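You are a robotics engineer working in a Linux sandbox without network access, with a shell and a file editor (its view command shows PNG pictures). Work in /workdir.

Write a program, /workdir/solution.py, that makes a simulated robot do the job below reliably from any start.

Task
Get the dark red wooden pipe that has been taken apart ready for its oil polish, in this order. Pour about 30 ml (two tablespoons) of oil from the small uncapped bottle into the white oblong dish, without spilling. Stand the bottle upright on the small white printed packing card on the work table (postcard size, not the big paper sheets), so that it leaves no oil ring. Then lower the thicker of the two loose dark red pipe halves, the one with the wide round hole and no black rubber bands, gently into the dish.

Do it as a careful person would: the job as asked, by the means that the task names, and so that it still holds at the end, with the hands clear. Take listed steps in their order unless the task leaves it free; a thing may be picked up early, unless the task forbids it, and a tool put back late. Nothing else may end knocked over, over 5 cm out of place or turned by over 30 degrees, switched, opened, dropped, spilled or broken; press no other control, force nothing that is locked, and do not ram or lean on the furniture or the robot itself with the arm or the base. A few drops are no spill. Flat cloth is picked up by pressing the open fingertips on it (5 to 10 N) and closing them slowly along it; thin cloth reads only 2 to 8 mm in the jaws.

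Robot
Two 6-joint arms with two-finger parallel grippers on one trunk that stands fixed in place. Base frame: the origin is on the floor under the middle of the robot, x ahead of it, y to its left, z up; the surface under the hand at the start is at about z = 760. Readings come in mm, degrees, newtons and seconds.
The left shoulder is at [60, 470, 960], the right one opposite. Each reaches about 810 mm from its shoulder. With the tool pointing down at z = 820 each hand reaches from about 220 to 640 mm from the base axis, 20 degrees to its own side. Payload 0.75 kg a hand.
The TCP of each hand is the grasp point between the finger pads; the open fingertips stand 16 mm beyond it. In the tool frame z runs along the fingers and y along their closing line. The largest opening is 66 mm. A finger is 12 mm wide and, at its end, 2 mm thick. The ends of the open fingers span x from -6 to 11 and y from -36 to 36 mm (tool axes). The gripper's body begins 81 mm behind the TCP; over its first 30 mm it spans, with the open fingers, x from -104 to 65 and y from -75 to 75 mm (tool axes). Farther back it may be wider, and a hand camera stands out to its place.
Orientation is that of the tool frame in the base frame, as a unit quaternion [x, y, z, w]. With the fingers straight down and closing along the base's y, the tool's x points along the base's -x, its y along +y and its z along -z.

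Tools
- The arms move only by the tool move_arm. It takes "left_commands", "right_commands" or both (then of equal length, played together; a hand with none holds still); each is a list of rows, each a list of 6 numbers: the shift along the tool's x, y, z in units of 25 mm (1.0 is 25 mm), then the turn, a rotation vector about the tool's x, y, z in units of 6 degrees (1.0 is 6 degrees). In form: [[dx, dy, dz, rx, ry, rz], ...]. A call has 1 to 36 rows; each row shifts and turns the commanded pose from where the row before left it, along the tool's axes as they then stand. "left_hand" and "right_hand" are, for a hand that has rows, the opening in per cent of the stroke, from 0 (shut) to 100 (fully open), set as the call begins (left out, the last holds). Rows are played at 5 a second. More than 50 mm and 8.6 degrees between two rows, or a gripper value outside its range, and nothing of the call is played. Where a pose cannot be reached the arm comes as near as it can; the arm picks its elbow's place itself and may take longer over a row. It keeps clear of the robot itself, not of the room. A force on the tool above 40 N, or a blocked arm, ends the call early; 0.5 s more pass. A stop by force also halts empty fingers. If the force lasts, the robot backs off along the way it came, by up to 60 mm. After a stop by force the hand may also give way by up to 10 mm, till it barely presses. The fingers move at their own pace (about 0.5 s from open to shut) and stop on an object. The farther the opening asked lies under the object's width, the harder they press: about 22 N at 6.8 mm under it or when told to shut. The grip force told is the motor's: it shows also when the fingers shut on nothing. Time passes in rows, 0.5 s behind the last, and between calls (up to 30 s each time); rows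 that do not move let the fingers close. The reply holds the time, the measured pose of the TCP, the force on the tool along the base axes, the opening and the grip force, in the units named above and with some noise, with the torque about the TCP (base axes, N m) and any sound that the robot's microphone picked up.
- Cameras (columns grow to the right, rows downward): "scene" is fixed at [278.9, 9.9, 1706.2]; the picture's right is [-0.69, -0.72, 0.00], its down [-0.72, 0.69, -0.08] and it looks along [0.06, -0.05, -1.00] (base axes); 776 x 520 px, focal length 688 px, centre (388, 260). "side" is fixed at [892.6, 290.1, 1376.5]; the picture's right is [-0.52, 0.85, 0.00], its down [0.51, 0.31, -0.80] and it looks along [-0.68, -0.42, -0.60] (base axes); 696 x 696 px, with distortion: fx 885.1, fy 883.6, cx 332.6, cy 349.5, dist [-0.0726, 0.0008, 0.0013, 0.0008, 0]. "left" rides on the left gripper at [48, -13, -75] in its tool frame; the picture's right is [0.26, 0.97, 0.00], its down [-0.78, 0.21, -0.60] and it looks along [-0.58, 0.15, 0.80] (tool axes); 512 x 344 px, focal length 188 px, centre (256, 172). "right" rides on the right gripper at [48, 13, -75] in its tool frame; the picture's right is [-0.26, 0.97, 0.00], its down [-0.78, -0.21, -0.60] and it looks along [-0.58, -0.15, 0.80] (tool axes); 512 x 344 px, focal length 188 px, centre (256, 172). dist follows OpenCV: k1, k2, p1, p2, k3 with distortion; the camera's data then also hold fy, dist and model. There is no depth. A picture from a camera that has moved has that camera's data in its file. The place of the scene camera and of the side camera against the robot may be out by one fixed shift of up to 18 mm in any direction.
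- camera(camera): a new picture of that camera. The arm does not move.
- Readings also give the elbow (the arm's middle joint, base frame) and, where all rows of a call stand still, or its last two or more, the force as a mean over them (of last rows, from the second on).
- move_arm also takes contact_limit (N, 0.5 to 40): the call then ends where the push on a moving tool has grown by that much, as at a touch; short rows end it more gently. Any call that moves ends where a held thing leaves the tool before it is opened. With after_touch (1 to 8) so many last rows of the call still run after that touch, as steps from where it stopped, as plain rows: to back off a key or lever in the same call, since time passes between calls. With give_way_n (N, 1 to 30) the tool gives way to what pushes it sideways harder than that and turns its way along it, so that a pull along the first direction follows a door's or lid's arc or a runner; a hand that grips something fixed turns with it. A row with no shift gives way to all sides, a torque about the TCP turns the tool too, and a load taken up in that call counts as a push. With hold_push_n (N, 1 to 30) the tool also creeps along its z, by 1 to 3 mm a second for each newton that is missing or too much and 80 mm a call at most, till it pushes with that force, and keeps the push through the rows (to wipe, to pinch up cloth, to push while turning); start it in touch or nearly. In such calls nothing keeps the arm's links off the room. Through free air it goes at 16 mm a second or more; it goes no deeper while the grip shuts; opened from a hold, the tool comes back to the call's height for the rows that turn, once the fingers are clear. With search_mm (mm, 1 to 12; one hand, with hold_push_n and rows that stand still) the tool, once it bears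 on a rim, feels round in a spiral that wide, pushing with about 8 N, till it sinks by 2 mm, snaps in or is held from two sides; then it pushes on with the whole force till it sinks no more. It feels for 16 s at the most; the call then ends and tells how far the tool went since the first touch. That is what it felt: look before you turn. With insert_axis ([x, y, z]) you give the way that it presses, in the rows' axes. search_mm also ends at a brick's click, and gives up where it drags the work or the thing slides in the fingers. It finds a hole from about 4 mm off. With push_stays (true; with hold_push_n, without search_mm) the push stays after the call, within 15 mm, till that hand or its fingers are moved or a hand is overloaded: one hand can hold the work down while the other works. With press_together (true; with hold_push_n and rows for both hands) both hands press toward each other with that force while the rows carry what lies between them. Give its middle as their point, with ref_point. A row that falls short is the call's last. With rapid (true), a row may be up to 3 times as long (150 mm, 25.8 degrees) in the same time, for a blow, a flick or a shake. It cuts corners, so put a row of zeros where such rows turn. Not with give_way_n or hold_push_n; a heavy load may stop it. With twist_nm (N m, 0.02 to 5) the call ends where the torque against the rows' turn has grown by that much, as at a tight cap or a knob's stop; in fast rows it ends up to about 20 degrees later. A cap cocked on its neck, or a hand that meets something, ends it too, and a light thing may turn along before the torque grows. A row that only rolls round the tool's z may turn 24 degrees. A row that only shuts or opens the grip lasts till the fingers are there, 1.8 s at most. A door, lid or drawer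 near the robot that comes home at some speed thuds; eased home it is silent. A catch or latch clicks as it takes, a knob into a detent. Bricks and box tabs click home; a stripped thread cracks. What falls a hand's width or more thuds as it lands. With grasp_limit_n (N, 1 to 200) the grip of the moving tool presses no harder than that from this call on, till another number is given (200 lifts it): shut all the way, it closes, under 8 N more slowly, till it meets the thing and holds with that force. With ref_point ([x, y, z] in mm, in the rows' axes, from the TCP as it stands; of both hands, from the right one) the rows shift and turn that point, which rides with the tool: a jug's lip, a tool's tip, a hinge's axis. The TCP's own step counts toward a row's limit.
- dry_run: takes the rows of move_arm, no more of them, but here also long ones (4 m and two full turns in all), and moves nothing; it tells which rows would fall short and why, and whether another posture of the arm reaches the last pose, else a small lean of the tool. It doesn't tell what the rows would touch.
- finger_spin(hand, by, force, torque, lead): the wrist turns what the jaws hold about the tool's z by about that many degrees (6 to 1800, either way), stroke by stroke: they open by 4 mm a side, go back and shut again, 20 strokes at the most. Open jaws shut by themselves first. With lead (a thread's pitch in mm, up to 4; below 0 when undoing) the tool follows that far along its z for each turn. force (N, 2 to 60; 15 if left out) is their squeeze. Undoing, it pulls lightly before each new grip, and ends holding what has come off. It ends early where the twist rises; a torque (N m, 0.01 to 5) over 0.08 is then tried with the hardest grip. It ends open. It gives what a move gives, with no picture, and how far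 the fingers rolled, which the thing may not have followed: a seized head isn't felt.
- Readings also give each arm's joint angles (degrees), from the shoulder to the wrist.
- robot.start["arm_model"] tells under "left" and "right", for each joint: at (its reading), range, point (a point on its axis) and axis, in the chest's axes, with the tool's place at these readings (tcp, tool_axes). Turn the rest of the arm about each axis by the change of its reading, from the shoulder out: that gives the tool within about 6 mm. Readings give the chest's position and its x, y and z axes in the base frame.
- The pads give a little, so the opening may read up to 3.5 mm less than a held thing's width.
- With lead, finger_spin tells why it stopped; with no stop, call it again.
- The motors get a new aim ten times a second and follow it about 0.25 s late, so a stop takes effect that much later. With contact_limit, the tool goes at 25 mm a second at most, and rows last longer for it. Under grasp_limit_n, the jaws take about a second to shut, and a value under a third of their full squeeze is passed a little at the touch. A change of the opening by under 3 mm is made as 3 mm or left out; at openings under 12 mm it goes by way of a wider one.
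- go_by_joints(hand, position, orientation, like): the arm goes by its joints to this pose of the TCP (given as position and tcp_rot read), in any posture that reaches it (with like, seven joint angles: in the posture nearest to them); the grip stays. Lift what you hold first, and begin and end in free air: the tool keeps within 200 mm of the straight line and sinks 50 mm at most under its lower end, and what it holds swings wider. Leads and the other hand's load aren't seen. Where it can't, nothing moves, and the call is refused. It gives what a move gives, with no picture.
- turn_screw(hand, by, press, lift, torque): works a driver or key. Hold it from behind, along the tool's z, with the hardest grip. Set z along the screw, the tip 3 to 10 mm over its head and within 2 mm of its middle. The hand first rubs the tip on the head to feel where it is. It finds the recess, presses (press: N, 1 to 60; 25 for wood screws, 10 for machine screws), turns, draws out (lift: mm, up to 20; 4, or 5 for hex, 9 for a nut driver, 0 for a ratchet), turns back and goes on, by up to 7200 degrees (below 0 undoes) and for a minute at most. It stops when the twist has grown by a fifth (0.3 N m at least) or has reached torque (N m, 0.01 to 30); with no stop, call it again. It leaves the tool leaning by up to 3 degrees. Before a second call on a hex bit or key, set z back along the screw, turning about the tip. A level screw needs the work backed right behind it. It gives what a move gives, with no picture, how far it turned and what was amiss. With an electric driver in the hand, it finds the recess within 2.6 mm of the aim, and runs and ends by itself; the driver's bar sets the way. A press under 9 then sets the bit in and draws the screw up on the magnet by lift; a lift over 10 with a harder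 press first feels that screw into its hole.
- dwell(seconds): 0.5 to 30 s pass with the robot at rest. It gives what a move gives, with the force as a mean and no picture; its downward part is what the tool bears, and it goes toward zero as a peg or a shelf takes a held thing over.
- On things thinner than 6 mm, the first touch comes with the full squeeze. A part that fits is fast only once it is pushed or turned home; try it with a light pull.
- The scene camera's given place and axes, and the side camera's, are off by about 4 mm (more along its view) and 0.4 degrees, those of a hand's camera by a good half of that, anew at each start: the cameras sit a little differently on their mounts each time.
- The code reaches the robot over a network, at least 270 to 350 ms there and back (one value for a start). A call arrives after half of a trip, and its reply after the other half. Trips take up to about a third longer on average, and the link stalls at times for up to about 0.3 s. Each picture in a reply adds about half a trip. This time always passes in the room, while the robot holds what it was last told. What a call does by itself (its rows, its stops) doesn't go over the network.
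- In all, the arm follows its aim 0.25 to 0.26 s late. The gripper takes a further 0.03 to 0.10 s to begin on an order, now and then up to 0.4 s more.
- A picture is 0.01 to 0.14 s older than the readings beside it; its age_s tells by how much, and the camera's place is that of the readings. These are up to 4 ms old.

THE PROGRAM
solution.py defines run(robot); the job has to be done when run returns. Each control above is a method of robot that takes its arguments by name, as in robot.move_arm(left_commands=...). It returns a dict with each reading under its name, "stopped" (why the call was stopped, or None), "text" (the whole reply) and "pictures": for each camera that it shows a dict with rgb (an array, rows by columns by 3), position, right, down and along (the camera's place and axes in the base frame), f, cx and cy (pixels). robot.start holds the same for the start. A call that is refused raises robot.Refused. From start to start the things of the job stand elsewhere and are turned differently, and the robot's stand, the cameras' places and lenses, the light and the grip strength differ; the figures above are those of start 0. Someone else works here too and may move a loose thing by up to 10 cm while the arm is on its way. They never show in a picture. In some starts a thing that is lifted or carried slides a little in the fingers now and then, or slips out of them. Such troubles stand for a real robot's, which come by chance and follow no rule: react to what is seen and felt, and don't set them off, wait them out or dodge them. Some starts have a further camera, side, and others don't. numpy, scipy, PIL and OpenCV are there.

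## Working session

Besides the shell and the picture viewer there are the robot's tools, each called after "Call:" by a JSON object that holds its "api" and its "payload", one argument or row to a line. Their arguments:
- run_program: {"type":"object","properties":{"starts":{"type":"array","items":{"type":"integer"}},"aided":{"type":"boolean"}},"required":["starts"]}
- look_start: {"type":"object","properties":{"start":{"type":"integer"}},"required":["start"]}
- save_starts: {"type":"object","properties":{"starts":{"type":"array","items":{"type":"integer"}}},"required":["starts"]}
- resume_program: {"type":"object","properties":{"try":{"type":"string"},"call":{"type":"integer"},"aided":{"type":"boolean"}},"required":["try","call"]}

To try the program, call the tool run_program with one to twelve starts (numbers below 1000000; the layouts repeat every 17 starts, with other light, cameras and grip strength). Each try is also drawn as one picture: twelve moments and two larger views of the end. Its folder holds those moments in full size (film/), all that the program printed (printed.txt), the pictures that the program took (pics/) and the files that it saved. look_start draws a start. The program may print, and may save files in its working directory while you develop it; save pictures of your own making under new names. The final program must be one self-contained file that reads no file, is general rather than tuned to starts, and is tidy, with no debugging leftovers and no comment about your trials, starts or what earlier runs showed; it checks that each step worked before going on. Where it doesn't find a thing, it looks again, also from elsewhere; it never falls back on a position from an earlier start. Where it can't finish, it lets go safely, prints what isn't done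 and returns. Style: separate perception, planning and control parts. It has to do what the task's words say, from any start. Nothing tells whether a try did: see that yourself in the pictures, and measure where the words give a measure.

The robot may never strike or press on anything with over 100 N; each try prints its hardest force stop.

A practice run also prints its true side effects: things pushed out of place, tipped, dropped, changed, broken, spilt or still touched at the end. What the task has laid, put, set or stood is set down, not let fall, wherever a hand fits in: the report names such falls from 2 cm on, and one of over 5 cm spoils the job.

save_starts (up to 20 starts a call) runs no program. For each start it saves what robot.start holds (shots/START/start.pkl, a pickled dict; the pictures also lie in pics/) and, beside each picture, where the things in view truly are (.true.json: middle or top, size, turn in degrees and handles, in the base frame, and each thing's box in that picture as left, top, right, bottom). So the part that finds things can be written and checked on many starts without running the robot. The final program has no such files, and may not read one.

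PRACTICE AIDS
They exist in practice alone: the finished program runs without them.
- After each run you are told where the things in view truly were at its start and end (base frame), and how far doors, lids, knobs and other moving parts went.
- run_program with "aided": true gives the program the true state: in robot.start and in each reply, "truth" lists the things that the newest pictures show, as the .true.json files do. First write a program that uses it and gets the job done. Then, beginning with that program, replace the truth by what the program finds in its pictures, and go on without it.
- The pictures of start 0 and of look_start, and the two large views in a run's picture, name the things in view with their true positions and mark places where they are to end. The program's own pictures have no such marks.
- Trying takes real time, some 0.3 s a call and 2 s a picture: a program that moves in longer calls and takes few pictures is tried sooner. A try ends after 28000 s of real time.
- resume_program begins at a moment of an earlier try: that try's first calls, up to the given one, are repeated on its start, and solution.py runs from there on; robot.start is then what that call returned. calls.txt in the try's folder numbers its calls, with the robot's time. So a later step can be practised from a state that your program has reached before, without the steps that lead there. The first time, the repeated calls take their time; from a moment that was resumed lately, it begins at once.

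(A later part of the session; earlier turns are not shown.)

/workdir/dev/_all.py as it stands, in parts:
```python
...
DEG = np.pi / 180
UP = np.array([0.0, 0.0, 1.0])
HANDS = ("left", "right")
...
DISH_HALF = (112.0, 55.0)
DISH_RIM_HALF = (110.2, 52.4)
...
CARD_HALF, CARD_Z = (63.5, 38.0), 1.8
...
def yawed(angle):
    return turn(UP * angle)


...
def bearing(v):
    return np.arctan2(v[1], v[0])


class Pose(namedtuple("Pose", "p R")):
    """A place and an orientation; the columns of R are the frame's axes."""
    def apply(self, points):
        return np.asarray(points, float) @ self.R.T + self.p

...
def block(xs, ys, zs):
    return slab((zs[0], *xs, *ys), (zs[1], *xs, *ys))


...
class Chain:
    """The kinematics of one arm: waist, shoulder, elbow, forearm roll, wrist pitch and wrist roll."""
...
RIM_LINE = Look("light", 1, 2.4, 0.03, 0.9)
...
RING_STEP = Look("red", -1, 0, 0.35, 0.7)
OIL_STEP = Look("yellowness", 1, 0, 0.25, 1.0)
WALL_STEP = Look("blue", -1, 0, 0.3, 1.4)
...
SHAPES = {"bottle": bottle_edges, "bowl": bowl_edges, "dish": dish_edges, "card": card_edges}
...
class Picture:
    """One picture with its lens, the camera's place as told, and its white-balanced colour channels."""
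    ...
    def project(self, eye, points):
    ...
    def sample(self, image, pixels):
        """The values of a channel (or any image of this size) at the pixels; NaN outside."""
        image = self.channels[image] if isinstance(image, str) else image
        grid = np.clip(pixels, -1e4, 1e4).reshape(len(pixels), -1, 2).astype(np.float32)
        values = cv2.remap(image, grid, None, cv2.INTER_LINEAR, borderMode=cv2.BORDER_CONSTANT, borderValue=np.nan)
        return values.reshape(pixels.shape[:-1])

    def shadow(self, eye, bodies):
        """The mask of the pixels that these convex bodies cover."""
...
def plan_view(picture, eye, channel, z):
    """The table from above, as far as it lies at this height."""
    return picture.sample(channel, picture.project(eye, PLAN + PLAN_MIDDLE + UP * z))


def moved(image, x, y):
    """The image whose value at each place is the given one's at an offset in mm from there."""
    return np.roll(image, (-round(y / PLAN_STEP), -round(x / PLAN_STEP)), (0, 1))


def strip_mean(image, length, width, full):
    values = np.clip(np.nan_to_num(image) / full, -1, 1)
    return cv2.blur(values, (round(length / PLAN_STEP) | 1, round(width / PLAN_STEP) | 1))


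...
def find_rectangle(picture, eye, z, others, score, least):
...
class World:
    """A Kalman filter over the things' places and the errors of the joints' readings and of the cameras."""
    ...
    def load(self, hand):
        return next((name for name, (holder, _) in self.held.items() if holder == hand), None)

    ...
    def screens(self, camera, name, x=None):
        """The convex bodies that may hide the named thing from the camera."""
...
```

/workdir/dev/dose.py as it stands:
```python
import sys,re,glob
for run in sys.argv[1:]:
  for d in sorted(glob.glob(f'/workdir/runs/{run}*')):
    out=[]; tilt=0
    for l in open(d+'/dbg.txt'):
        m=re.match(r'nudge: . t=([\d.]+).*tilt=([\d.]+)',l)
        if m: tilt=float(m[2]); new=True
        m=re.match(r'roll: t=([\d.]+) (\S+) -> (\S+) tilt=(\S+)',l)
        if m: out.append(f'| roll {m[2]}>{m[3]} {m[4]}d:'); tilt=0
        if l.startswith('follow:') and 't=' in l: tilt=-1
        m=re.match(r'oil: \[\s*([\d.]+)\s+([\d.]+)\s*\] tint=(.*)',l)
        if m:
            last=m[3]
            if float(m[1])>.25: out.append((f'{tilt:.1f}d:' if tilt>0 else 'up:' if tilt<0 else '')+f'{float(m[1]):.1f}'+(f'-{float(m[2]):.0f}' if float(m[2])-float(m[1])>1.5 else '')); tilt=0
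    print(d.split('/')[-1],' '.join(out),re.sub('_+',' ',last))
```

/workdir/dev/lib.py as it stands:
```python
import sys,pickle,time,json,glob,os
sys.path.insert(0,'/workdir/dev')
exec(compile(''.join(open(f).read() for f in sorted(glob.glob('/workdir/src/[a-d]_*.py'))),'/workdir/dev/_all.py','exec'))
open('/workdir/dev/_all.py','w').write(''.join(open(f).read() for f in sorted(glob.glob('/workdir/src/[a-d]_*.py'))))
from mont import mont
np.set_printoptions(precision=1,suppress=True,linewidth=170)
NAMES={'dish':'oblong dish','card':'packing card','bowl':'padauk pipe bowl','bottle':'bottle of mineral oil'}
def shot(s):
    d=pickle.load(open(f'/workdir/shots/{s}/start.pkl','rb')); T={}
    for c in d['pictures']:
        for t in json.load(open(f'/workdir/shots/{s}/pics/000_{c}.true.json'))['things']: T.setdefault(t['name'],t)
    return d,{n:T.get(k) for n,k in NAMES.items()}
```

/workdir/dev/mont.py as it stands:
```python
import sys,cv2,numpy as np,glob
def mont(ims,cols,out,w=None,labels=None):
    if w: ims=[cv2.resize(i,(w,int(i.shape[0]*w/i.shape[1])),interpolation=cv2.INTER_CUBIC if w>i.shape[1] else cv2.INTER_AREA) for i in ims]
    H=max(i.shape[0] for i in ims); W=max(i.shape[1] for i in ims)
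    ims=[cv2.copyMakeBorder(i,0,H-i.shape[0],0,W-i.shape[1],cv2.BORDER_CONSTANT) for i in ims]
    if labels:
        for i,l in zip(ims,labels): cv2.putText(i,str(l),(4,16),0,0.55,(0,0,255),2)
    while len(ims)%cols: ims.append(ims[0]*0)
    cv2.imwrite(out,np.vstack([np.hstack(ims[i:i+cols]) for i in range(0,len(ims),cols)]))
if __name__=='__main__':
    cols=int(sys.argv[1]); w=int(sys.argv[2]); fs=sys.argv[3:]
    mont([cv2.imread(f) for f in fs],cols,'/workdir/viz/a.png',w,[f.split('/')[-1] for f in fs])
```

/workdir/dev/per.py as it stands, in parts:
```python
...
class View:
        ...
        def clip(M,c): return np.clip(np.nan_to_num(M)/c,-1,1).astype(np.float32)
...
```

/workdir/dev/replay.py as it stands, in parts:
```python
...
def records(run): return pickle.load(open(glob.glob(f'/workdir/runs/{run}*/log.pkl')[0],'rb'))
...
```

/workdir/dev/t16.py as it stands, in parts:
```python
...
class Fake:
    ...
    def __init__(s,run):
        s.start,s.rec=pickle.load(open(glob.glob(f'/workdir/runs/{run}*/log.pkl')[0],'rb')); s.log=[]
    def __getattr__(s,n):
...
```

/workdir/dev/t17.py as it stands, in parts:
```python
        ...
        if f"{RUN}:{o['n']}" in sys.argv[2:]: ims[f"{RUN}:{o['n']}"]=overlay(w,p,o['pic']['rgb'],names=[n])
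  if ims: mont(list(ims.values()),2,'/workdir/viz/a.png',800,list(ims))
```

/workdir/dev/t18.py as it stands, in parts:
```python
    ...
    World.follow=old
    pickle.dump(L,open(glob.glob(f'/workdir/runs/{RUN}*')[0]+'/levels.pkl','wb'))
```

Call:
{"api": "run_program", "payload": {
  "starts": [19,20,23,24,29,39]
}}

```text
start 19: the program ran to its end; ended at 325 s after 172 calls; force stops 0; side effects: none; picture: runs/012_start19/film.png
truly, at the start (base frame, mm): bottle of mineral oil middle [396.0, -61.0, 821.0], turned 159.0 degrees; oblong dish middle [435.0, 110.0, 768.0], turned -90.0 degrees; packing card middle [479.0, -111.0, 761.0], turned -84.0 degrees; padauk pipe bowl middle [303.0, 154.0, 777.0], turned 161.0 degrees; pat of beeswax middle [422.0, 28.0, 768.0], turned -127.0 degrees; padauk pipe stem middle [457.0, 76.0, 775.0], turned 84.0 degrees; lid middle [490.0, -250.0, 767.0], turned -90.0 degrees; blue polishing cloth middle [487.0, 132.0, 772.0], its own corners [[458.0, 153.0, 767.0], [467.0, 105.0, 770.0], [513.0, 113.0, 764.0], [508.0, 161.0, 767.0]], 94% lying open; paper towel middle [665.0, 35.0, 760.0], its own corners [[525.0, 285.0, 761.0], [525.0, -215.0, 762.0], [805.0, -215.0, 763.0], [805.0, 285.0, 760.0]], 100% lying open; bloodwood pipe stem middle [629.0, 237.0, 794.0], turned -27.0 degrees; rubber ring middle [709.0, -14.0, 762.0]; bloodwood pipe bowl middle [629.0, 237.0, 778.0], turned -27.0 degrees; lid middle [685.0, -275.0, 780.0], turned -78.0 degrees; tin of paste wax middle [685.0, -275.0, 770.0], turned -78.0 degrees
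truly, at the end (base frame, mm): bottle of mineral oil middle [479.0, -111.0, 823.0], turned 148.0 degrees; oblong dish middle [435.0, 110.0, 768.0], turned -90.0 degrees; packing card middle [479.0, -111.0, 761.0], turned -83.0 degrees; padauk pipe bowl middle [431.0, 176.0, 782.0], turned 134.0 degrees; lid middle [490.0, -250.0, 767.0], turned -90.0 degrees; blue polishing cloth middle [487.0, 133.0, 771.0], its own corners [[458.0, 153.0, 766.0], [468.0, 105.0, 766.0], [511.0, 113.0, 763.0], [507.0, 161.0, 767.0]], 91% lying open; bloodwood pipe stem middle [629.0, 237.0, 794.0], turned -27.0 degrees; bloodwood pipe bowl middle [629.0, 237.0, 778.0], turned -27.0 degrees; padauk pipe stem middle [457.0, 76.0, 775.0], turned 84.0 degrees; bar of buffing compound middle [670.0, -390.0, 771.0], turned -76.0 degrees
The dish holds about 30 ml of oil.
The job is done.

start 20: the program ran to its end; ended at 350 s after 170 calls; force stops 0; side effects: none; picture: runs/012_start20/film.png
truly, at the start (base frame, mm): bottle of mineral oil middle [395.0, -150.0, 821.0], turned -90.0 degrees; oblong dish middle [485.0, 60.0, 768.0], turned -90.0 degrees; packing card middle [515.0, -160.0, 761.0], turned -90.0 degrees; padauk pipe bowl middle [360.0, 40.0, 777.0], turned -90.0 degrees; padauk pipe stem middle [507.0, 25.0, 775.0], turned 84.0 degrees; blue polishing cloth middle [537.0, 82.0, 772.0], its own corners [[508.0, 103.0, 767.0], [517.0, 55.0, 770.0], [563.0, 63.0, 764.0], [558.0, 111.0, 767.0]], 94% lying open; pat of beeswax middle [472.0, -22.0, 768.0], turned -127.0 degrees; lid middle [540.0, -300.0, 767.0], turned -90.0 degrees; bloodwood pipe stem middle [679.0, 187.0, 794.0], turned -27.0 degrees; rubber ring middle [680.0, 170.0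, 785.0]; bloodwood pipe bowl middle [679.0, 187.0, 778.0], turned -27.0 degrees
truly, at the end (base frame, mm): bottle of mineral oil middle [512.0, -158.0, 823.0], turned -101.0 degrees; oblong dish middle [485.0, 60.0, 768.0], turned -90.0 degrees; packing card middle [515.0, -160.0, 761.0], turned -90.0 degrees; padauk pipe bowl middle [483.0, 122.0, 782.0], turned 120.0 degrees; lid middle [540.0, -300.0, 767.0], turned -90.0 degrees
The dish holds about 31 ml of oil.
The job is done.

start 23: the program ran to its end; ended at 356 s after 178 calls; force stops 0; side effects: none; picture: runs/012_start23/film.png
truly, at the start (base frame, mm): bottle of mineral oil middle [295.0, -150.0, 821.0], turned -90.0 degrees; oblong dish middle [385.0, 60.0, 768.0], turned -90.0 degrees; packing card middle [415.0, -160.0, 761.0], turned -90.0 degrees; padauk pipe bowl middle [260.0, 40.0, 777.0], turned -90.0 degrees; lid middle [440.0, -300.0, 767.0], turned -90.0 degrees; pat of beeswax middle [372.0, -22.0, 768.0], turned -127.0 degrees; padauk pipe stem middle [407.0, 25.0, 775.0], turned 84.0 degrees; blue polishing cloth middle [437.0, 82.0, 772.0], its own corners [[408.0, 103.0, 767.0], [417.0, 55.0, 770.0], [463.0, 63.0, 764.0], [458.0, 111.0, 767.0]], 94% lying open; lid middle [635.0, -325.0, 780.0], turned -78.0 degrees; tin of paste wax middle [635.0, -325.0, 770.0], turned -78.0 degrees; paper towel middle [615.0, -15.0, 760.0], its own corners [[475.0, 235.0, 761.0], [475.0, -265.0, 762.0], [755.0, -265.0, 763.0], [755.0, 235.0, 760.0]], 100% lying open; rubber ring middle [659.0, -64.0, 762.0]; rubber ring middle [682.0, -79.0, 762.0]; bar of buffing compound middle [620.0, -440.0, 771.0], turned -76.0 degrees; bloodwood pipe stem middle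 [579.0, 187.0, 794.0], turned -27.0 degrees; rubber ring middle [580.0, 170.0, 785.0]
truly, at the end (base frame, mm): bottle of mineral oil middle [417.0, -161.0, 823.0], turned -138.0 degrees; oblong dish middle [385.0, 60.0, 768.0], turned -90.0 degrees; packing card middle [415.0, -160.0, 761.0], turned -90.0 degrees; padauk pipe bowl middle [381.0, 127.0, 782.0], turned 150.0 degrees; lid middle [440.0, -300.0, 767.0], turned -90.0 degrees; bar of buffing compound middle [620.0, -440.0, 771.0], turned -76.0 degrees; bloodwood pipe stem middle [579.0, 187.0, 794.0], turned -27.0 degrees; lid middle [635.0, -325.0, 780.0], turned -78.0 degrees; bloodwood pipe bowl middle [579.0, 187.0, 778.0], turned -27.0 degrees; rubber ring middle [580.0, 170.0, 785.0]; tin of paste wax middle [635.0, -325.0, 770.0], turned -78.0 degrees; oak pipe stem middle [665.0, 425.0, 776.0], turned 7.0 degrees; left eye shield of the buffer middle [752.0, -450.0, 954.0], turned to -0.0 degrees (shut 0.0, open 95.0); blue polishing cloth middle [437.0, 82.0, 771.0], its own corners [[408.0, 103.0, 766.0], [418.0, 55.0, 766.0], [461.0, 63.0, 763.0], [457.0, 111.0, 767.0]], 91% lying open; oak pipe bowl middle [677.0, 475.0, 782.0], turned 3.0 degrees; yellow rag middle [601.0, -586.0, 762.0], its own corners [[531.0, -533.0, 762.0], [546.0, -654.0, 761.0], [667.0, -635.0, 765.0], [648.0, -517.0, 763.0]], 95% lying open
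truly, parts that move: left eye shield of the buffer turns from 0 (shut) to 95 (open) degrees: -0 at the start, -0 to -0 on the way, -0 at the end
The dish holds about 28 ml of oil.
The job is done.

start 24: the program ran to its end; ended at 340 s after 165 calls; force stops 0; side effects: none; picture: runs/012_start24/film.png
truly, at the start (base frame, mm): bottle of mineral oil middle [384.0, -52.0, 821.0], turned 130.0 degrees; oblong dish middle [485.0, 60.0, 768.0], turned -90.0 degrees; packing card middle [482.0, -154.0, 761.0], turned -17.0 degrees; padauk pipe bowl middle [358.0, 128.0, 777.0], turned 108.0 degrees; padauk pipe stem middle [507.0, 25.0, 775.0], turned 84.0 degrees; blue polishing cloth middle [537.0, 82.0, 772.0], its own corners [[508.0, 103.0, 767.0], [517.0, 55.0, 770.0], [563.0, 63.0, 764.0], [558.0, 111.0, 767.0]], 94% lying open; pat of beeswax middle [472.0, -22.0, 768.0], turned -127.0 degrees; bloodwood pipe stem middle [679.0, 187.0, 794.0], turned -27.0 degrees; bloodwood pipe bowl middle [679.0, 187.0, 778.0], turned -27.0 degrees
truly, at the end (base frame, mm): bottle of mineral oil middle [479.0, -153.0, 823.0], turned 112.0 degrees; oblong dish middle [485.0, 60.0, 768.0], turned -90.0 degrees; packing card middle [482.0, -154.0, 761.0], turned -17.0 degrees; padauk pipe bowl middle [474.0, 126.0, 782.0], turned 165.0 degrees; lid middle [540.0, -300.0, 767.0], turned -90.0 degrees
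The dish holds about 28 ml of oil.
The job is done.

start 29: the program ran to its end; ended at 77 s after 28 calls; force stops 0; side effects: none; picture: runs/012_start29/film.png
truly, at the start (base frame, mm): bottle of mineral oil middle [295.0, -150.0, 821.0], turned -90.0 degrees; oblong dish middle [385.0, 60.0, 768.0], turned -90.0 degrees; packing card middle [415.0, -160.0, 761.0], turned -90.0 degrees; padauk pipe bowl middle [260.0, 40.0, 777.0], turned -90.0 degrees; lid middle [440.0, -300.0, 767.0], turned -90.0 degrees; pat of beeswax middle [372.0, -22.0, 768.0], turned -127.0 degrees; padauk pipe stem middle [407.0, 26.0, 775.0], turned 84.0 degrees; blue polishing cloth middle [437.0, 82.0, 772.0], its own corners [[408.0, 103.0, 767.0], [417.0, 55.0, 770.0], [463.0, 63.0, 764.0], [458.0, 111.0, 767.0]], 94% lying open; bloodwood pipe stem middle [579.0, 187.0, 794.0], turned -27.0 degrees; paper towel middle [615.0, -15.0, 760.0], its own corners [[475.0, 235.0, 761.0], [475.0, -265.0, 762.0], [755.0, -265.0, 763.0], [755.0, 235.0, 760.0]], 100% lying open; lid middle [635.0, -325.0, 780.0], turned -78.0 degrees; bloodwood pipe bowl middle [579.0, 187.0, 778.0], turned -27.0 degrees; rubber ring middle [593.0, 196.0, 785.0]; tin of paste wax middle [635.0, -325.0, 770.0], turned -78.0 degrees; rubber ring middle [659.0, -64.0, 762.0]; rubber ring middle [682.0, -79.0, 762.0]
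truly, at the end (base frame, mm): bottle of mineral oil middle [295.0, -150.0, 821.0], turned -90.0 degrees; oblong dish middle [385.0, 60.0, 768.0], turned -90.0 degrees; packing card middle [415.0, -160.0, 761.0], turned -90.0 degrees; padauk pipe bowl middle [260.0, 40.0, 777.0], turned -90.0 degrees; lid middle [440.0, -300.0, 767.0], turned -90.0 degrees; bar of buffing compound middle [620.0, -440.0, 771.0], turned -76.0 degrees; lid middle [635.0, -325.0, 780.0], turned -78.0 degrees; bloodwood pipe stem middle [579.0, 187.0, 794.0], turned -27.0 degrees; tin of paste wax middle [635.0, -325.0, 770.0], turned -78.0 degrees; rubber ring middle [593.0, 196.0, 785.0]; left eye shield of the buffer middle [752.0, -450.0, 954.0], turned to -0.0 degrees (shut 0.0, open 95.0); bloodwood pipe bowl middle [579.0, 187.0, 778.0], turned -27.0 degrees; rubber ring middle [580.0, 170.0, 785.0]; blue polishing cloth middle [437.0, 82.0, 772.0], its own corners [[408.0, 103.0, 767.0], [417.0, 55.0, 770.0], [463.0, 63.0, 764.0], [458.0, 111.0, 767.0]], 94% lying open; yellow rag middle [601.0, -586.0, 762.0], its own corners [[531.0, -532.0, 762.0], [546.0, -654.0, 761.0], [667.0, -635.0, 765.0], [649.0, -517.0, 763.0]], 95% lying open
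truly, parts that move: left eye shield of the buffer turns from 0 (shut) to 95 (open) degrees: -0 at the start, -0 to -0 on the way, -0 at the end
Stopped, as the dish is nowhere to be seen standing on the table. Not done: pour the oil; stand the bottle on the card; lower the pipe bowl into the dish.

start 39: the program ran to its end; ended at 359 s after 185 calls; force stops 0; side effects: none; picture: runs/012_start39/film.png
truly, at the start (base frame, mm): bottle of mineral oil middle [345.0, -150.0, 821.0], turned -90.0 degrees; oblong dish middle [435.0, 60.0, 768.0], turned -90.0 degrees; packing card middle [465.0, -160.0, 761.0], turned -90.0 degrees; padauk pipe bowl middle [310.0, 40.0, 777.0], turned -90.0 degrees; padauk pipe stem middle [457.0, 25.0, 775.0], turned 84.0 degrees; blue polishing cloth middle [487.0, 82.0, 772.0], its own corners [[458.0, 103.0, 767.0], [467.0, 55.0, 770.0], [513.0, 63.0, 764.0], [508.0, 111.0, 767.0]], 94% lying open; pat of beeswax middle [422.0, -22.0, 768.0], turned -127.0 degrees; lid middle [490.0, -300.0, 767.0], turned -90.0 degrees; bloodwood pipe stem middle [629.0, 187.0, 794.0], turned -27.0 degrees; rubber ring middle [630.0, 170.0, 785.0]; bloodwood pipe bowl middle [629.0, 187.0, 778.0], turned -27.0 degrees; walnut pipe stem middle [691.0, 163.0, 795.0], turned -35.0 degrees; walnut pipe bowl middle [691.0, 163.0, 779.0], turned -35.0 degrees; paper towel middle [665.0, -15.0, 760.0], its own corners [[525.0, 235.0, 761.0], [525.0, -265.0, 762.0], [805.0, -265.0, 763.0], [805.0, 235.0, 760.0]], 100% lying open
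truly, at the end (base frame, mm): bottle of mineral oil middle [466.0, -161.0, 823.0], turned -113.0 degrees; oblong dish middle [434.0, 60.0, 768.0], turned -90.0 degrees; packing card middle [465.0, -160.0, 761.0], turned -90.0 degrees; padauk pipe bowl middle [430.0, 124.0, 782.0], turned 164.0 degrees; lid middle [490.0, -300.0, 767.0], turned -90.0 degrees; bar of buffing compound middle [670.0, -440.0, 771.0], turned -76.0 degrees; bloodwood pipe stem middle [629.0, 187.0, 794.0], turned -27.0 degrees; blue polishing cloth middle [486.0, 83.0, 771.0], its own corners [[458.0, 104.0, 766.0], [467.0, 56.0, 766.0], [510.0, 63.0, 763.0], [506.0, 112.0, 766.0]], 93% lying open; lid middle [685.0, -325.0, 780.0], turned -78.0 degrees; bloodwood pipe bowl middle [629.0, 187.0, 778.0], turned -27.0 degrees
The dish holds about 29 ml of oil.
The job is done.
```

```bash
cd /workdir/dev; python3 dose.py 012; cat > level.py <<'E'
"""unrolled wall of the held bottle before and after the pour"""
from lib import *
ims={}
for d in sorted(sum((glob.glob(f'/workdir/runs/{r}*') for r in sys.argv[1:]),[])):
    if not os.path.exists(d+'/levels.pkl'): continue
    st,rec=pickle.load(open(d+'/log.pkl','rb')); L=pickle.load(open(d+'/levels.pkl','rb')); best=[]
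    def view(l):
        m,k,r=rec[l[0]-1]; data=r['pictures'][k['camera']]; p=Picture(k['camera'],data); eye=Pose(*l[1])
        def grid(a,h): a=bearing(eye.p)+a; return p.project(eye,np.stack(np.broadcast_arrays(21.4*np.cos(a)[None],21.4*np.sin(a)[None],h[:,None]),-1)).astype(np.float32)
        a=np.linspace(-1.2,1.2,25); y=np.nan_to_num(p.sample('yellowness',grid(a,np.arange(24,29.)))).mean(0)>.6
        return y.sum(),(np.clip(np.median(a[y]),-.8,.8) if y.any() else 0),data,grid,eye
    own=view([l for l in L if not l[2]][0])[0]<5
    pair=[l for l in L if l[2]==own]
    for l in (pair[0],pair[-1]):
        _,mid,data,grid,eye=view(l)
        im=cv2.remap(np.ascontiguousarray(data['rgb'][:,:,::-1]),grid(mid+np.linspace(-.6,.6,130),np.arange(72,15,-.125)),None,cv2.INTER_CUBIC)
        im=np.ascontiguousarray(np.clip(im*1.2,0,255).astype(np.uint8))
        for z in range(20,70,5): y=int((72-z)*8); cv2.line(im,(20,y),(130,y),(255,0,0)) if z%10==0 else cv2.line(im,(55,y),(75,y),(255,0,0)); cv2.putText(im,str(z),(1,y+4),0,.4,(255,0,0))
        ims[d.split('start')[1]+f' e{eye.p[2]:.0f} #{l[0]}']=im
mont(list(ims.values()),min(14,len(ims)),'/workdir/viz/a.png',None,list(ims))
E
python3 level.py 012; cut -c1-150 ../runs/012_start29/dbg.txt | grep -v ^follow; ls ../runs/012_start29/pics | head -40 | grep png | tr '\n' ' '
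```

```text
012_start19 85.8d:0.4 88.2d:5.0 9.5 11.9 12.1 | roll 2.68>2.52 90.2d: 17.5 20.8 23.0 | roll 1.50>1.92 91.6d: 25.5 28.2 29.9 up:32.9 up:31.3 [ 1.9 16.9 18.4]
012_start20 86.3d:0.4 87.8d:4.6 9.4 11.8 12.5 | roll -2.81>3.04 90.5d: 18.2 22.9 24.8 | roll -1.12>1.05 91.5d: 27.1 31.0 up:33.4 up:32.9 [ 9.2 19.6 20.9]
012_start23 85.7d:1.5 5.0 5.4 5.3 | roll 2.94>2.66 88.1d: 13.7 15.7 18.5 | roll 1.10>1.33 89.1d: 19.8-22 20.2-29 20.5-30 | roll 1.41>1.38 90.2d: 20.2-30 20.3-30 20.3-30 up:26.9 up:27.1 [ 0.6 19.9 21.3]
012_start24 83.9d:2.3 6.5 7.5 7.7 | roll 3.01>3.08 86.5d: 14.8 18.6 20.2 | roll 2.18>2.23 87.9d: 22.2 26.5 27.7 up:31.6 up:31.7 [ 1.3 17.5 19.8]
012_start29  [ 1.3 17.5 19.8]
012_start39 82.0d:1.2 5.4 5.2 5.3 | roll 2.94>2.57 84.1d: 10.6 12.6 15.5 | roll 1.78>1.94 85.7d: 17.1 18.7-27 18.9-27 | roll 1.35>1.30 86.6d: 19.5-27 19.7-27 19.6-27 | roll 0.51>0.67 87.1d: 19.8-27 20.3-28 20.7-28 up:27.6 up:30.0 [ 0.3 18.4 19.6]
observe: #4 scene bottle+[ 295.5 -151.7] z=759.9
discover: bottle scene True
observe: #5 scene bowl+[259.6  40.6] z=760.0
discover: bowl scene True [5.1s]
discover: dish scene False [1.9s]
discover: dish left False [1.9s]
discover: dish left False [1.8s]
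discover: dish left False [2.0s]
discover: dish left False [1.9s]
discover: dish left False [1.8s]
discover: dish right False [1.9s]
discover: dish right False [1.8s]
discover: dish right False [1.9s]
discover: dish right False [1.8s]
discover: dish right False [1.9s]
000_left.png 000_right.png 000_scene.png 000_side.png 004_scene.png 005_scene.png 006_scene.png 007_scene.png 010_left.png 013_left.png 015_left.png 018_left.png 021_left.png 025_right.png 028_right.png 030_right.png 033_right.png 036_right.png 
```

View /workdir/viz/a.png

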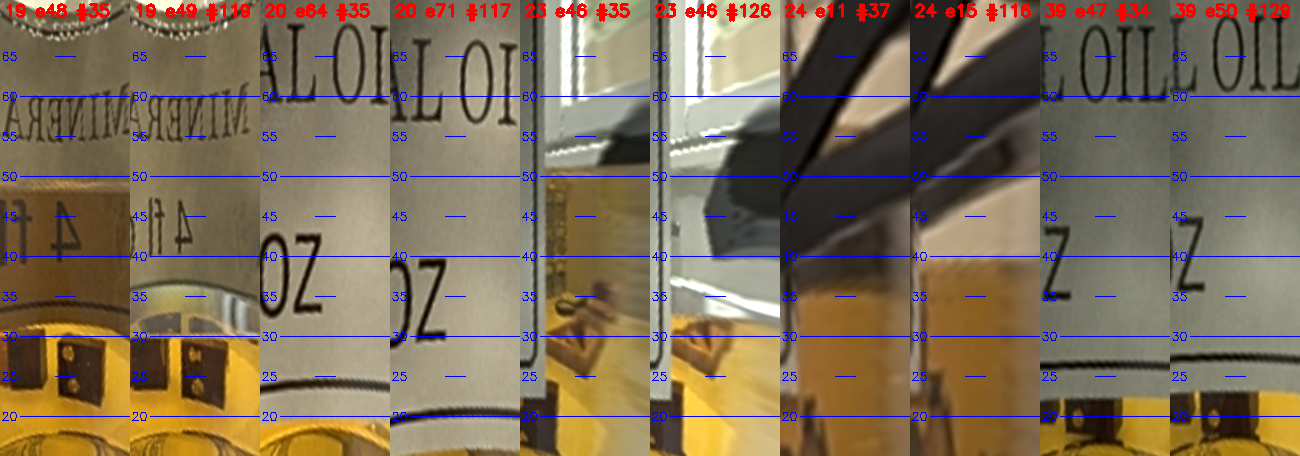

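```bash
cd /workdir/dev; python3 - <<'E'
import cv2,numpy as np
d='/workdir/runs/012_start29/pics/'
a=cv2.imread(d+'006_scene.png'); b=[cv2.imread(d+f) for f in ('010_left.png','013_left.png','025_right.png')]
cv2.imwrite('/workdir/viz/a.png',np.vstack([np.hstack([a,np.zeros((520,1536-776,3),np.uint8)]),np.hstack(b)]))
E
cat t7.py; ls ../shots | tr '\n' ' '
```

```text
from lib import *
import lib
fr,fe=lib.find_rectangle,lib.find_by_edges
lib.find_rectangle=lambda *a:fr(*a[:-1],0); lib.find_by_edges=lambda *a:fe(*a[:-1],0.2)
for s in range(17):
    d,T=shot(s)
    for cam in sys.argv[1:]:
        if cam not in d['pictures']: continue
        p=Picture(cam,d['pictures'][cam]); out=f'{s:2} {cam}'; t0=time.time()
        for n in NAMES:
            r=find(n,p,p.told,760.); out+=f' | {n}'
            for c in r[:2]:
                e=np.hypot(c.x-T[n]['centre'][0],c.y-T[n]['centre'][1]); per=360 if n=='bowl' else 180
                out+=f' {c.score:.2f}'+(f'(ok {((c.yaw/DEG-T[n]["yaw"]+per/2)%per-per/2)*(n!="bottle"):.0f})' if e<32 else f'(X {c.x:.0f},{c.y:.0f})')
            if n in('dish','card'):
                q=Picture(cam,d['pictures'][cam]); h=DISH_HALF if n=='dish' else CARD_HALF
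                m=q.shadow(q.told,[Pose(np.array(T[n]['centre']),yawed(T[n]['yaw']*DEG)).apply(block((-h[0]-20,h[0]+20),(-h[1]-20,h[1]+20),(0,1)))])
                q.channels['light'][m>0]=np.nan; out+=f' other {find(n,q,q.told,760.)[0].score:.2f}'
        print(out,f'{time.time()-t0:.0f}s')
0 1 10 11 12 13 14 15 16 2 3 4 5 6 7 8 9 
```

View /workdir/viz/a.png

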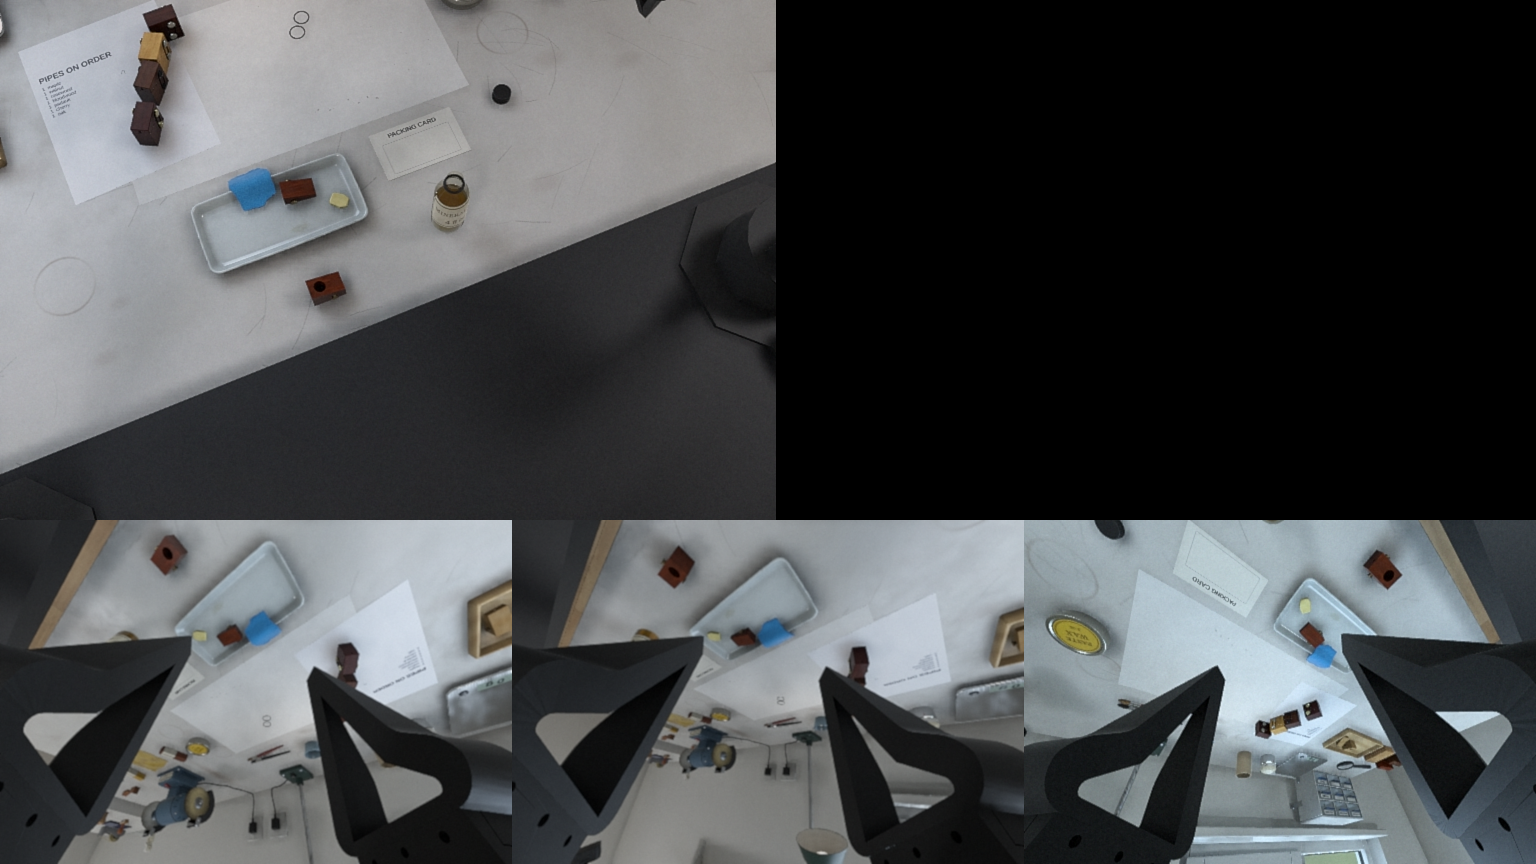

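Call:
{"api": "save_starts", "payload": {
  "starts": [29,100,101,102,103,104,105,106,107,108,109,110,111,112,113,114,115,116,117,118]
}}

```text
shots/29: start.pkl, pics/000_scene.true.json, pics/000_right.true.json, pics/000_left.true.json, pics/000_side.true.json
shots/100: start.pkl, pics/000_scene.true.json, pics/000_right.true.json, pics/000_left.true.json, pics/000_side.true.json
shots/101: start.pkl, pics/000_scene.true.json, pics/000_right.true.json, pics/000_left.true.json, pics/000_side.true.json
shots/102: start.pkl, pics/000_scene.true.json, pics/000_right.true.json, pics/000_left.true.json, pics/000_side.true.json
shots/103: start.pkl, pics/000_scene.true.json, pics/000_right.true.json, pics/000_left.true.json, pics/000_side.true.json
shots/104: start.pkl, pics/000_scene.true.json, pics/000_right.true.json, pics/000_left.true.json, pics/000_side.true.json
shots/105: start.pkl, pics/000_scene.true.json, pics/000_right.true.json, pics/000_left.true.json, pics/000_side.true.json
shots/106: start.pkl, pics/000_scene.true.json, pics/000_right.true.json, pics/000_left.true.json, pics/000_side.true.json
shots/107: start.pkl, pics/000_scene.true.json, pics/000_right.true.json, pics/000_left.true.json, pics/000_side.true.json
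shots/108: start.pkl, pics/000_scene.true.json, pics/000_right.true.json, pics/000_left.true.json, pics/000_side.true.json
shots/109: start.pkl, pics/000_scene.true.json, pics/000_right.true.json, pics/000_left.true.json, pics/000_side.true.json
shots/110: start.pkl, pics/000_scene.true.json, pics/000_right.true.json, pics/000_left.true.json, pics/000_side.true.json
shots/111: start.pkl, pics/000_scene.true.json, pics/000_right.true.json, pics/000_left.true.json, pics/000_side.true.json
shots/112: start.pkl, pics/000_scene.true.json, pics/000_right.true.json, pics/000_left.true.json, pics/000_side.true.json
shots/113: start.pkl, pics/000_scene.true.json, pics/000_right.true.json, pics/000_left.true.json, pics/000_side.true.json
shots/114: start.pkl, pics/000_scene.true.json, pics/000_right.true.json, pics/000_left.true.json, pics/000_side.true.json
shots/115: start.pkl, pics/000_scene.true.json, pics/000_right.true.json, pics/000_left.true.json, pics/000_side.true.json
shots/116: start.pkl, pics/000_scene.true.json, pics/000_right.true.json, pics/000_left.true.json, pics/000_side.true.json
shots/117: start.pkl, pics/000_scene.true.json, pics/000_right.true.json, pics/000_left.true.json, pics/000_side.true.json
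shots/118: start.pkl, pics/000_scene.true.json, pics/000_right.true.json, pics/000_left.true.json, pics/000_side.true.json
```

Call:
{"api": "save_starts", "payload": {
  "starts": [119,120,121,122,123,124,125,126,127,128,129,130,131,132,133,134,135,136,137,138]
}}

```text
shots/119: start.pkl, pics/000_scene.true.json, pics/000_right.true.json, pics/000_left.true.json, pics/000_side.true.json
shots/120: start.pkl, pics/000_scene.true.json, pics/000_right.true.json, pics/000_left.true.json, pics/000_side.true.json
shots/121: start.pkl, pics/000_scene.true.json, pics/000_right.true.json, pics/000_left.true.json, pics/000_side.true.json
shots/122: start.pkl, pics/000_scene.true.json, pics/000_right.true.json, pics/000_left.true.json, pics/000_side.true.json
shots/123: start.pkl, pics/000_scene.true.json, pics/000_right.true.json, pics/000_left.true.json, pics/000_side.true.json
shots/124: start.pkl, pics/000_scene.true.json, pics/000_right.true.json, pics/000_left.true.json, pics/000_side.true.json
shots/125: start.pkl, pics/000_scene.true.json, pics/000_right.true.json, pics/000_left.true.json, pics/000_side.true.json
shots/126: start.pkl, pics/000_scene.true.json, pics/000_right.true.json, pics/000_left.true.json, pics/000_side.true.json
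shots/127: start.pkl, pics/000_scene.true.json, pics/000_right.true.json, pics/000_left.true.json, pics/000_side.true.json
shots/128: start.pkl, pics/000_scene.true.json, pics/000_right.true.json, pics/000_left.true.json, pics/000_side.true.json
shots/129: start.pkl, pics/000_scene.true.json, pics/000_right.true.json, pics/000_left.true.json, pics/000_side.true.json
shots/130: start.pkl, pics/000_scene.true.json, pics/000_right.true.json, pics/000_left.true.json, pics/000_side.true.json
shots/131: start.pkl, pics/000_scene.true.json, pics/000_right.true.json, pics/000_left.true.json, pics/000_side.true.json
shots/132: start.pkl, pics/000_scene.true.json, pics/000_right.true.json, pics/000_left.true.json, pics/000_side.true.json
shots/133: start.pkl, pics/000_scene.true.json, pics/000_right.true.json, pics/000_left.true.json, pics/000_side.true.json
shots/134: start.pkl, pics/000_scene.true.json, pics/000_right.true.json, pics/000_left.true.json, pics/000_side.true.json
shots/135: start.pkl, pics/000_scene.true.json, pics/000_right.true.json, pics/000_left.true.json, pics/000_side.true.json
shots/136: start.pkl, pics/000_scene.true.json, pics/000_right.true.json, pics/000_left.true.json, pics/000_side.true.json
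shots/137: start.pkl, pics/000_scene.true.json, pics/000_right.true.json, pics/000_left.true.json, pics/000_side.true.json
shots/138: start.pkl, pics/000_scene.true.json, pics/000_right.true.json, pics/000_left.true.json, pics/000_side.true.json
```

Call:
{"api": "save_starts", "payload": {
  "starts": [139,140,141,142,143,144,145,146,147,148,149,150,151,152,153,154,155,156,157,158]
}}

```text
shots/139: start.pkl, pics/000_scene.true.json, pics/000_right.true.json, pics/000_left.true.json, pics/000_side.true.json
shots/140: start.pkl, pics/000_scene.true.json, pics/000_right.true.json, pics/000_left.true.json, pics/000_side.true.json
shots/141: start.pkl, pics/000_scene.true.json, pics/000_right.true.json, pics/000_left.true.json, pics/000_side.true.json
shots/142: start.pkl, pics/000_scene.true.json, pics/000_right.true.json, pics/000_left.true.json, pics/000_side.true.json
shots/143: start.pkl, pics/000_scene.true.json, pics/000_right.true.json, pics/000_left.true.json, pics/000_side.true.json
shots/144: start.pkl, pics/000_scene.true.json, pics/000_right.true.json, pics/000_left.true.json, pics/000_side.true.json
shots/145: start.pkl, pics/000_scene.true.json, pics/000_right.true.json, pics/000_left.true.json, pics/000_side.true.json
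shots/146: start.pkl, pics/000_scene.true.json, pics/000_right.true.json, pics/000_left.true.json, pics/000_side.true.json
shots/147: start.pkl, pics/000_scene.true.json, pics/000_right.true.json, pics/000_left.true.json, pics/000_side.true.json
shots/148: start.pkl, pics/000_scene.true.json, pics/000_right.true.json, pics/000_left.true.json, pics/000_side.true.json
shots/149: start.pkl, pics/000_scene.true.json, pics/000_right.true.json, pics/000_left.true.json, pics/000_side.true.json
shots/150: start.pkl, pics/000_scene.true.json, pics/000_right.true.json, pics/000_left.true.json, pics/000_side.true.json
shots/151: start.pkl, pics/000_scene.true.json, pics/000_right.true.json, pics/000_left.true.json, pics/000_side.true.json
shots/152: start.pkl, pics/000_scene.true.json, pics/000_right.true.json, pics/000_left.true.json, pics/000_side.true.json
shots/153: start.pkl, pics/000_scene.true.json, pics/000_right.true.json, pics/000_left.true.json, pics/000_side.true.json
shots/154: start.pkl, pics/000_scene.true.json, pics/000_right.true.json, pics/000_left.true.json, pics/000_side.true.json
shots/155: start.pkl, pics/000_scene.true.json, pics/000_right.true.json, pics/000_left.true.json, pics/000_side.true.json
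shots/156: start.pkl, pics/000_scene.true.json, pics/000_right.true.json, pics/000_left.true.json, pics/000_side.true.json
shots/157: start.pkl, pics/000_scene.true.json, pics/000_right.true.json, pics/000_left.true.json, pics/000_side.true.json
shots/158: start.pkl, pics/000_scene.true.json, pics/000_right.true.json, pics/000_left.true.json, pics/000_side.true.json
```

```bash
cd /workdir/dev; cat > t19.py <<'E'
from replay import *
import lib
st,rec=records('012_start29'); w=World(st,{h:Chain(st,h) for h in HANDS})
for n,(m,k,r) in enumerate(rec,1):
    if m!='camera': w.reading=r; continue
    if n<6: continue
    p=Picture(k['camera'],r['pictures'][k['camera']])
    print(n,k,np.array(find_rectangle(p,w.eye(p),776.,w.screens(p.camera,'dish'),dish_score,0)[0])*[100,1,1,1/DEG])
    if n==6:
        light=plan_view(p,w.eye(p),'light',776.)[170:330,130:250]; cv2.imwrite('/workdir/viz/a.png',cv2.resize(np.clip((light-np.median(light))*500+128,0,255).astype(np.uint8),None,fx=4,fy=4,interpolation=cv2.INTER_CUBIC))
E
python3 t19.py
```

```text
6 {'camera': 'scene'} [ 75.6 391.1  61.4  85. ]
8 {'camera': 'left'} [ 65.1 400.3  37.9  92.5]
10 {'camera': 'left'} [ 59.  404.3  38.   92.5]
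12 {'camera': 'left'} [ 40.6 256.6  27.6  92.5]
14 {'camera': 'left'} [ 51.9 254.   87.5  92.5]
16 {'camera': 'left'} [  48.5  408.  -192.    90. ]
19 {'camera': 'right'} [ 62.2 394.   44.   90. ]
21 {'camera': 'right'} [  56.5  386.  -116.    90. ]
23 {'camera': 'right'} [  49.2  338.  -182.     0. ]
25 {'camera': 'right'} [ 50.4 631.  121.6  45. ]
27 {'camera': 'right'} [ 54.1 390.   86.   90. ]
```

View /workdir/viz/a.png

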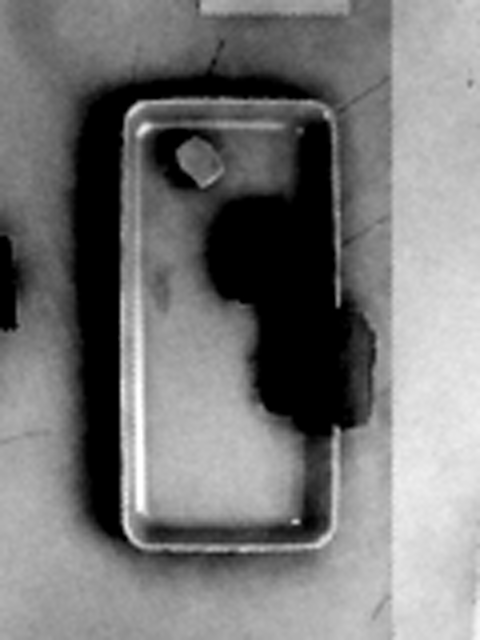

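```bash
cd /workdir/dev; cat > t20.py <<'E'
from lib import *
def dish_new(light):
    x, y = DISH_RIM_HALF
    sides = []
    for (dx, dy), length, spots in (((4, 0), 60, [(x, 0)]), ((0, 4), 76, [(-48, y + 1), (48, y + 1)])):
        fall = strip_mean(light - moved(light, dx, dy), 1 + 5 * dy, 1 + 5 * dx, 3 * RIM_LINE.full)
        fall, rise = (np.clip(3 * step, 0, 1) for step in (fall, -moved(fall, -dx, -dy)))
        for way, outer, inner in ((1, fall, rise), (-1, rise, fall)):
            rim = cv2.dilate(outer * (0.5 + 0.5 * inner), np.ones((1 + dy // 2, 1 + dx // 2)))
            rim = strip_mean(rim, 1 + length * dy / 4, 1 + length * dx / 4, 1)
            sides.append(np.mean([moved(rim, way * a, way * b) for a, b in spots], 0))
    return (np.mean(sides, 0) + np.min(sides, 0)) / 2
def test(p,w,T,n,z,score,half):
    eye=w.eye(p); others=w.screens(p.camera,n); c=find_rectangle(p,eye,z,others,score,-9)[0]; t=T[n]
    pose=Pose(np.array([*t['centre'][:2],760.]),yawed(t['yaw']*DEG))
    hid=p.sample(p.shadow(eye,others),p.project(eye,pose.apply(np.vstack([e.points for e in SHAPES[n](UP)])))); hid=np.nan_to_num(hid,nan=1).mean()
    o=find_rectangle(p,eye,z,others+[pose.apply(block((-half[0]-20,half[0]+20),(-half[1]-20,half[1]+20),(0,1)))],score,-9)[0]
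    return c.score,np.hypot(c.x-t['centre'][0],c.y-t['centre'][1]),(c.yaw/DEG-t['yaw']+90)%180-90,o.score,hid
if __name__=='__main__':
  S=sorted(map(int,os.listdir('/workdir/shots')))[int(sys.argv[1])::2]; R={}
  for s in S:
    d,T=shot(s); w=World(d,{h:Chain(d,h) for h in HANDS}); p=Picture('scene',d['pictures']['scene'])
    R[s]=[test(p,w,T,'dish',776.,dish_score,DISH_HALF),test(p,w,T,'dish',776.,dish_new,DISH_HALF),test(p,w,T,'card',762.,card_score,CARD_HALF)]
  pickle.dump(R,open(f'/tmp/r{sys.argv[1]}.pkl','wb'))
E
(python3 t20.py 0 & python3 t20.py 1; wait); cat > /tmp/rep.py <<'E'
import pickle,numpy as np
R={**pickle.load(open('/tmp/r0.pkl','rb')),**pickle.load(open('/tmp/r1.pkl','rb'))}; S=np.array(sorted(R)); A=np.array([R[s] for s in S])
for k in range(A.shape[1]):
    a=A[:,k]; free=a[:,4]<.12; ok=(a[:,1]<32)&(abs(a[:,2])<6)
    print(k,'free',free.sum(),'wrong',S[free&~ok],'lowest',[(int(S[free][i]),round(float(a[free][i,0]),2)) for i in np.argsort(a[free,0])[:6]],'median %.2f'%np.median(a[free,0]),'\n  false',[(int(S[i]),round(float(a[i,3]),2)) for i in np.argsort(-a[:,3])[:6]],'\n  hidden',[(round(float(x[4]),1),round(float(x[0]),2),bool(o)) for x,o in zip(a[~free],ok[~free])][:14])
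E
python3 /tmp/rep.py
```

```text
0 free 39 wrong [] lowest [(116, 0.72), (29, 0.73), (12, 0.77), (144, 0.78), (148, 0.79), (118, 0.81)] median 0.93 
  false [(7, 0.64), (151, 0.62), (126, 0.59), (106, 0.59), (123, 0.58), (101, 0.57)] 
  hidden [(0.1, 0.8, True), (0.2, 0.7, True), (0.4, 0.67, True), (0.2, 0.79, True), (0.2, 0.71, True), (0.2, 0.75, False), (0.3, 0.64, True), (0.3, 0.65, True), (0.2, 0.6, True), (0.2, 0.74, True), (0.5, 0.59, False), (0.4, 0.61, False), (0.4, 0.54, False), (0.3, 0.63, True)]
1 free 39 wrong [] lowest [(118, 0.44), (116, 0.47), (150, 0.56), (137, 0.58), (29, 0.63), (12, 0.63)] median 0.84 
  false [(115, 0.38), (7, 0.38), (101, 0.36), (124, 0.36), (106, 0.36), (150, 0.36)] 
  hidden [(0.1, 0.41, False), (0.2, 0.58, True), (0.4, 0.44, False), (0.2, 0.45, False), (0.2, 0.35, False), (0.2, 0.44, False), (0.3, 0.4, False), (0.3, 0.4, False), (0.2, 0.34, False), (0.2, 0.37, False), (0.5, 0.36, False), (0.4, 0.39, False), (0.4, 0.35, False), (0.3, 0.48, True)]
2 free 47 wrong [] lowest [(116, 0.45), (4, 0.48), (130, 0.57), (142, 0.61), (106, 0.65), (111, 0.68)] median 0.91 
  false [(128, 0.74), (119, 0.61), (133, 0.6), (134, 0.58), (114, 0.57), (102, 0.57)] 
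  hidden [(0.3, 0.68, True), (0.3, 0.54, False), (0.2, 0.77, True), (0.3, 0.73, True), (0.7, 0.45, False), (0.6, 0.5, False), (0.4, 0.52, False), (0.8, 0.48, False), (0.2, 0.59, True), (0.1, 0.84, True), (0.2, 0.61, True), (0.3, 0.56, False), (0.2, 0.41, False), (0.2, 0.58, True)]
```

```bash
cd /workdir/dev; cat > t21.py <<'E'
from lib import *
ims={}
for s in map(int,sys.argv[1:]):
    d,T=shot(s); data=d['pictures']['scene']; p=Picture('scene',data); c=(np.array(T['dish']['centre'])+T['card']['centre'])/2+[0,20,0]
    u=p.project(p.told,c); M=np.array([[1.6,0,290-1.6*u[0]],[0,1.6,240-1.6*u[1]]])
    ims[s]=cv2.warpAffine(np.ascontiguousarray(data['rgb'][:,:,::-1]),M,(580,480),flags=cv2.INTER_CUBIC)
mont(list(ims.values()),3,'/workdir/viz/a.png',None,list(ims))
E
python3 t21.py 116 4 130 118 128 142
```

```text
(no output)
```

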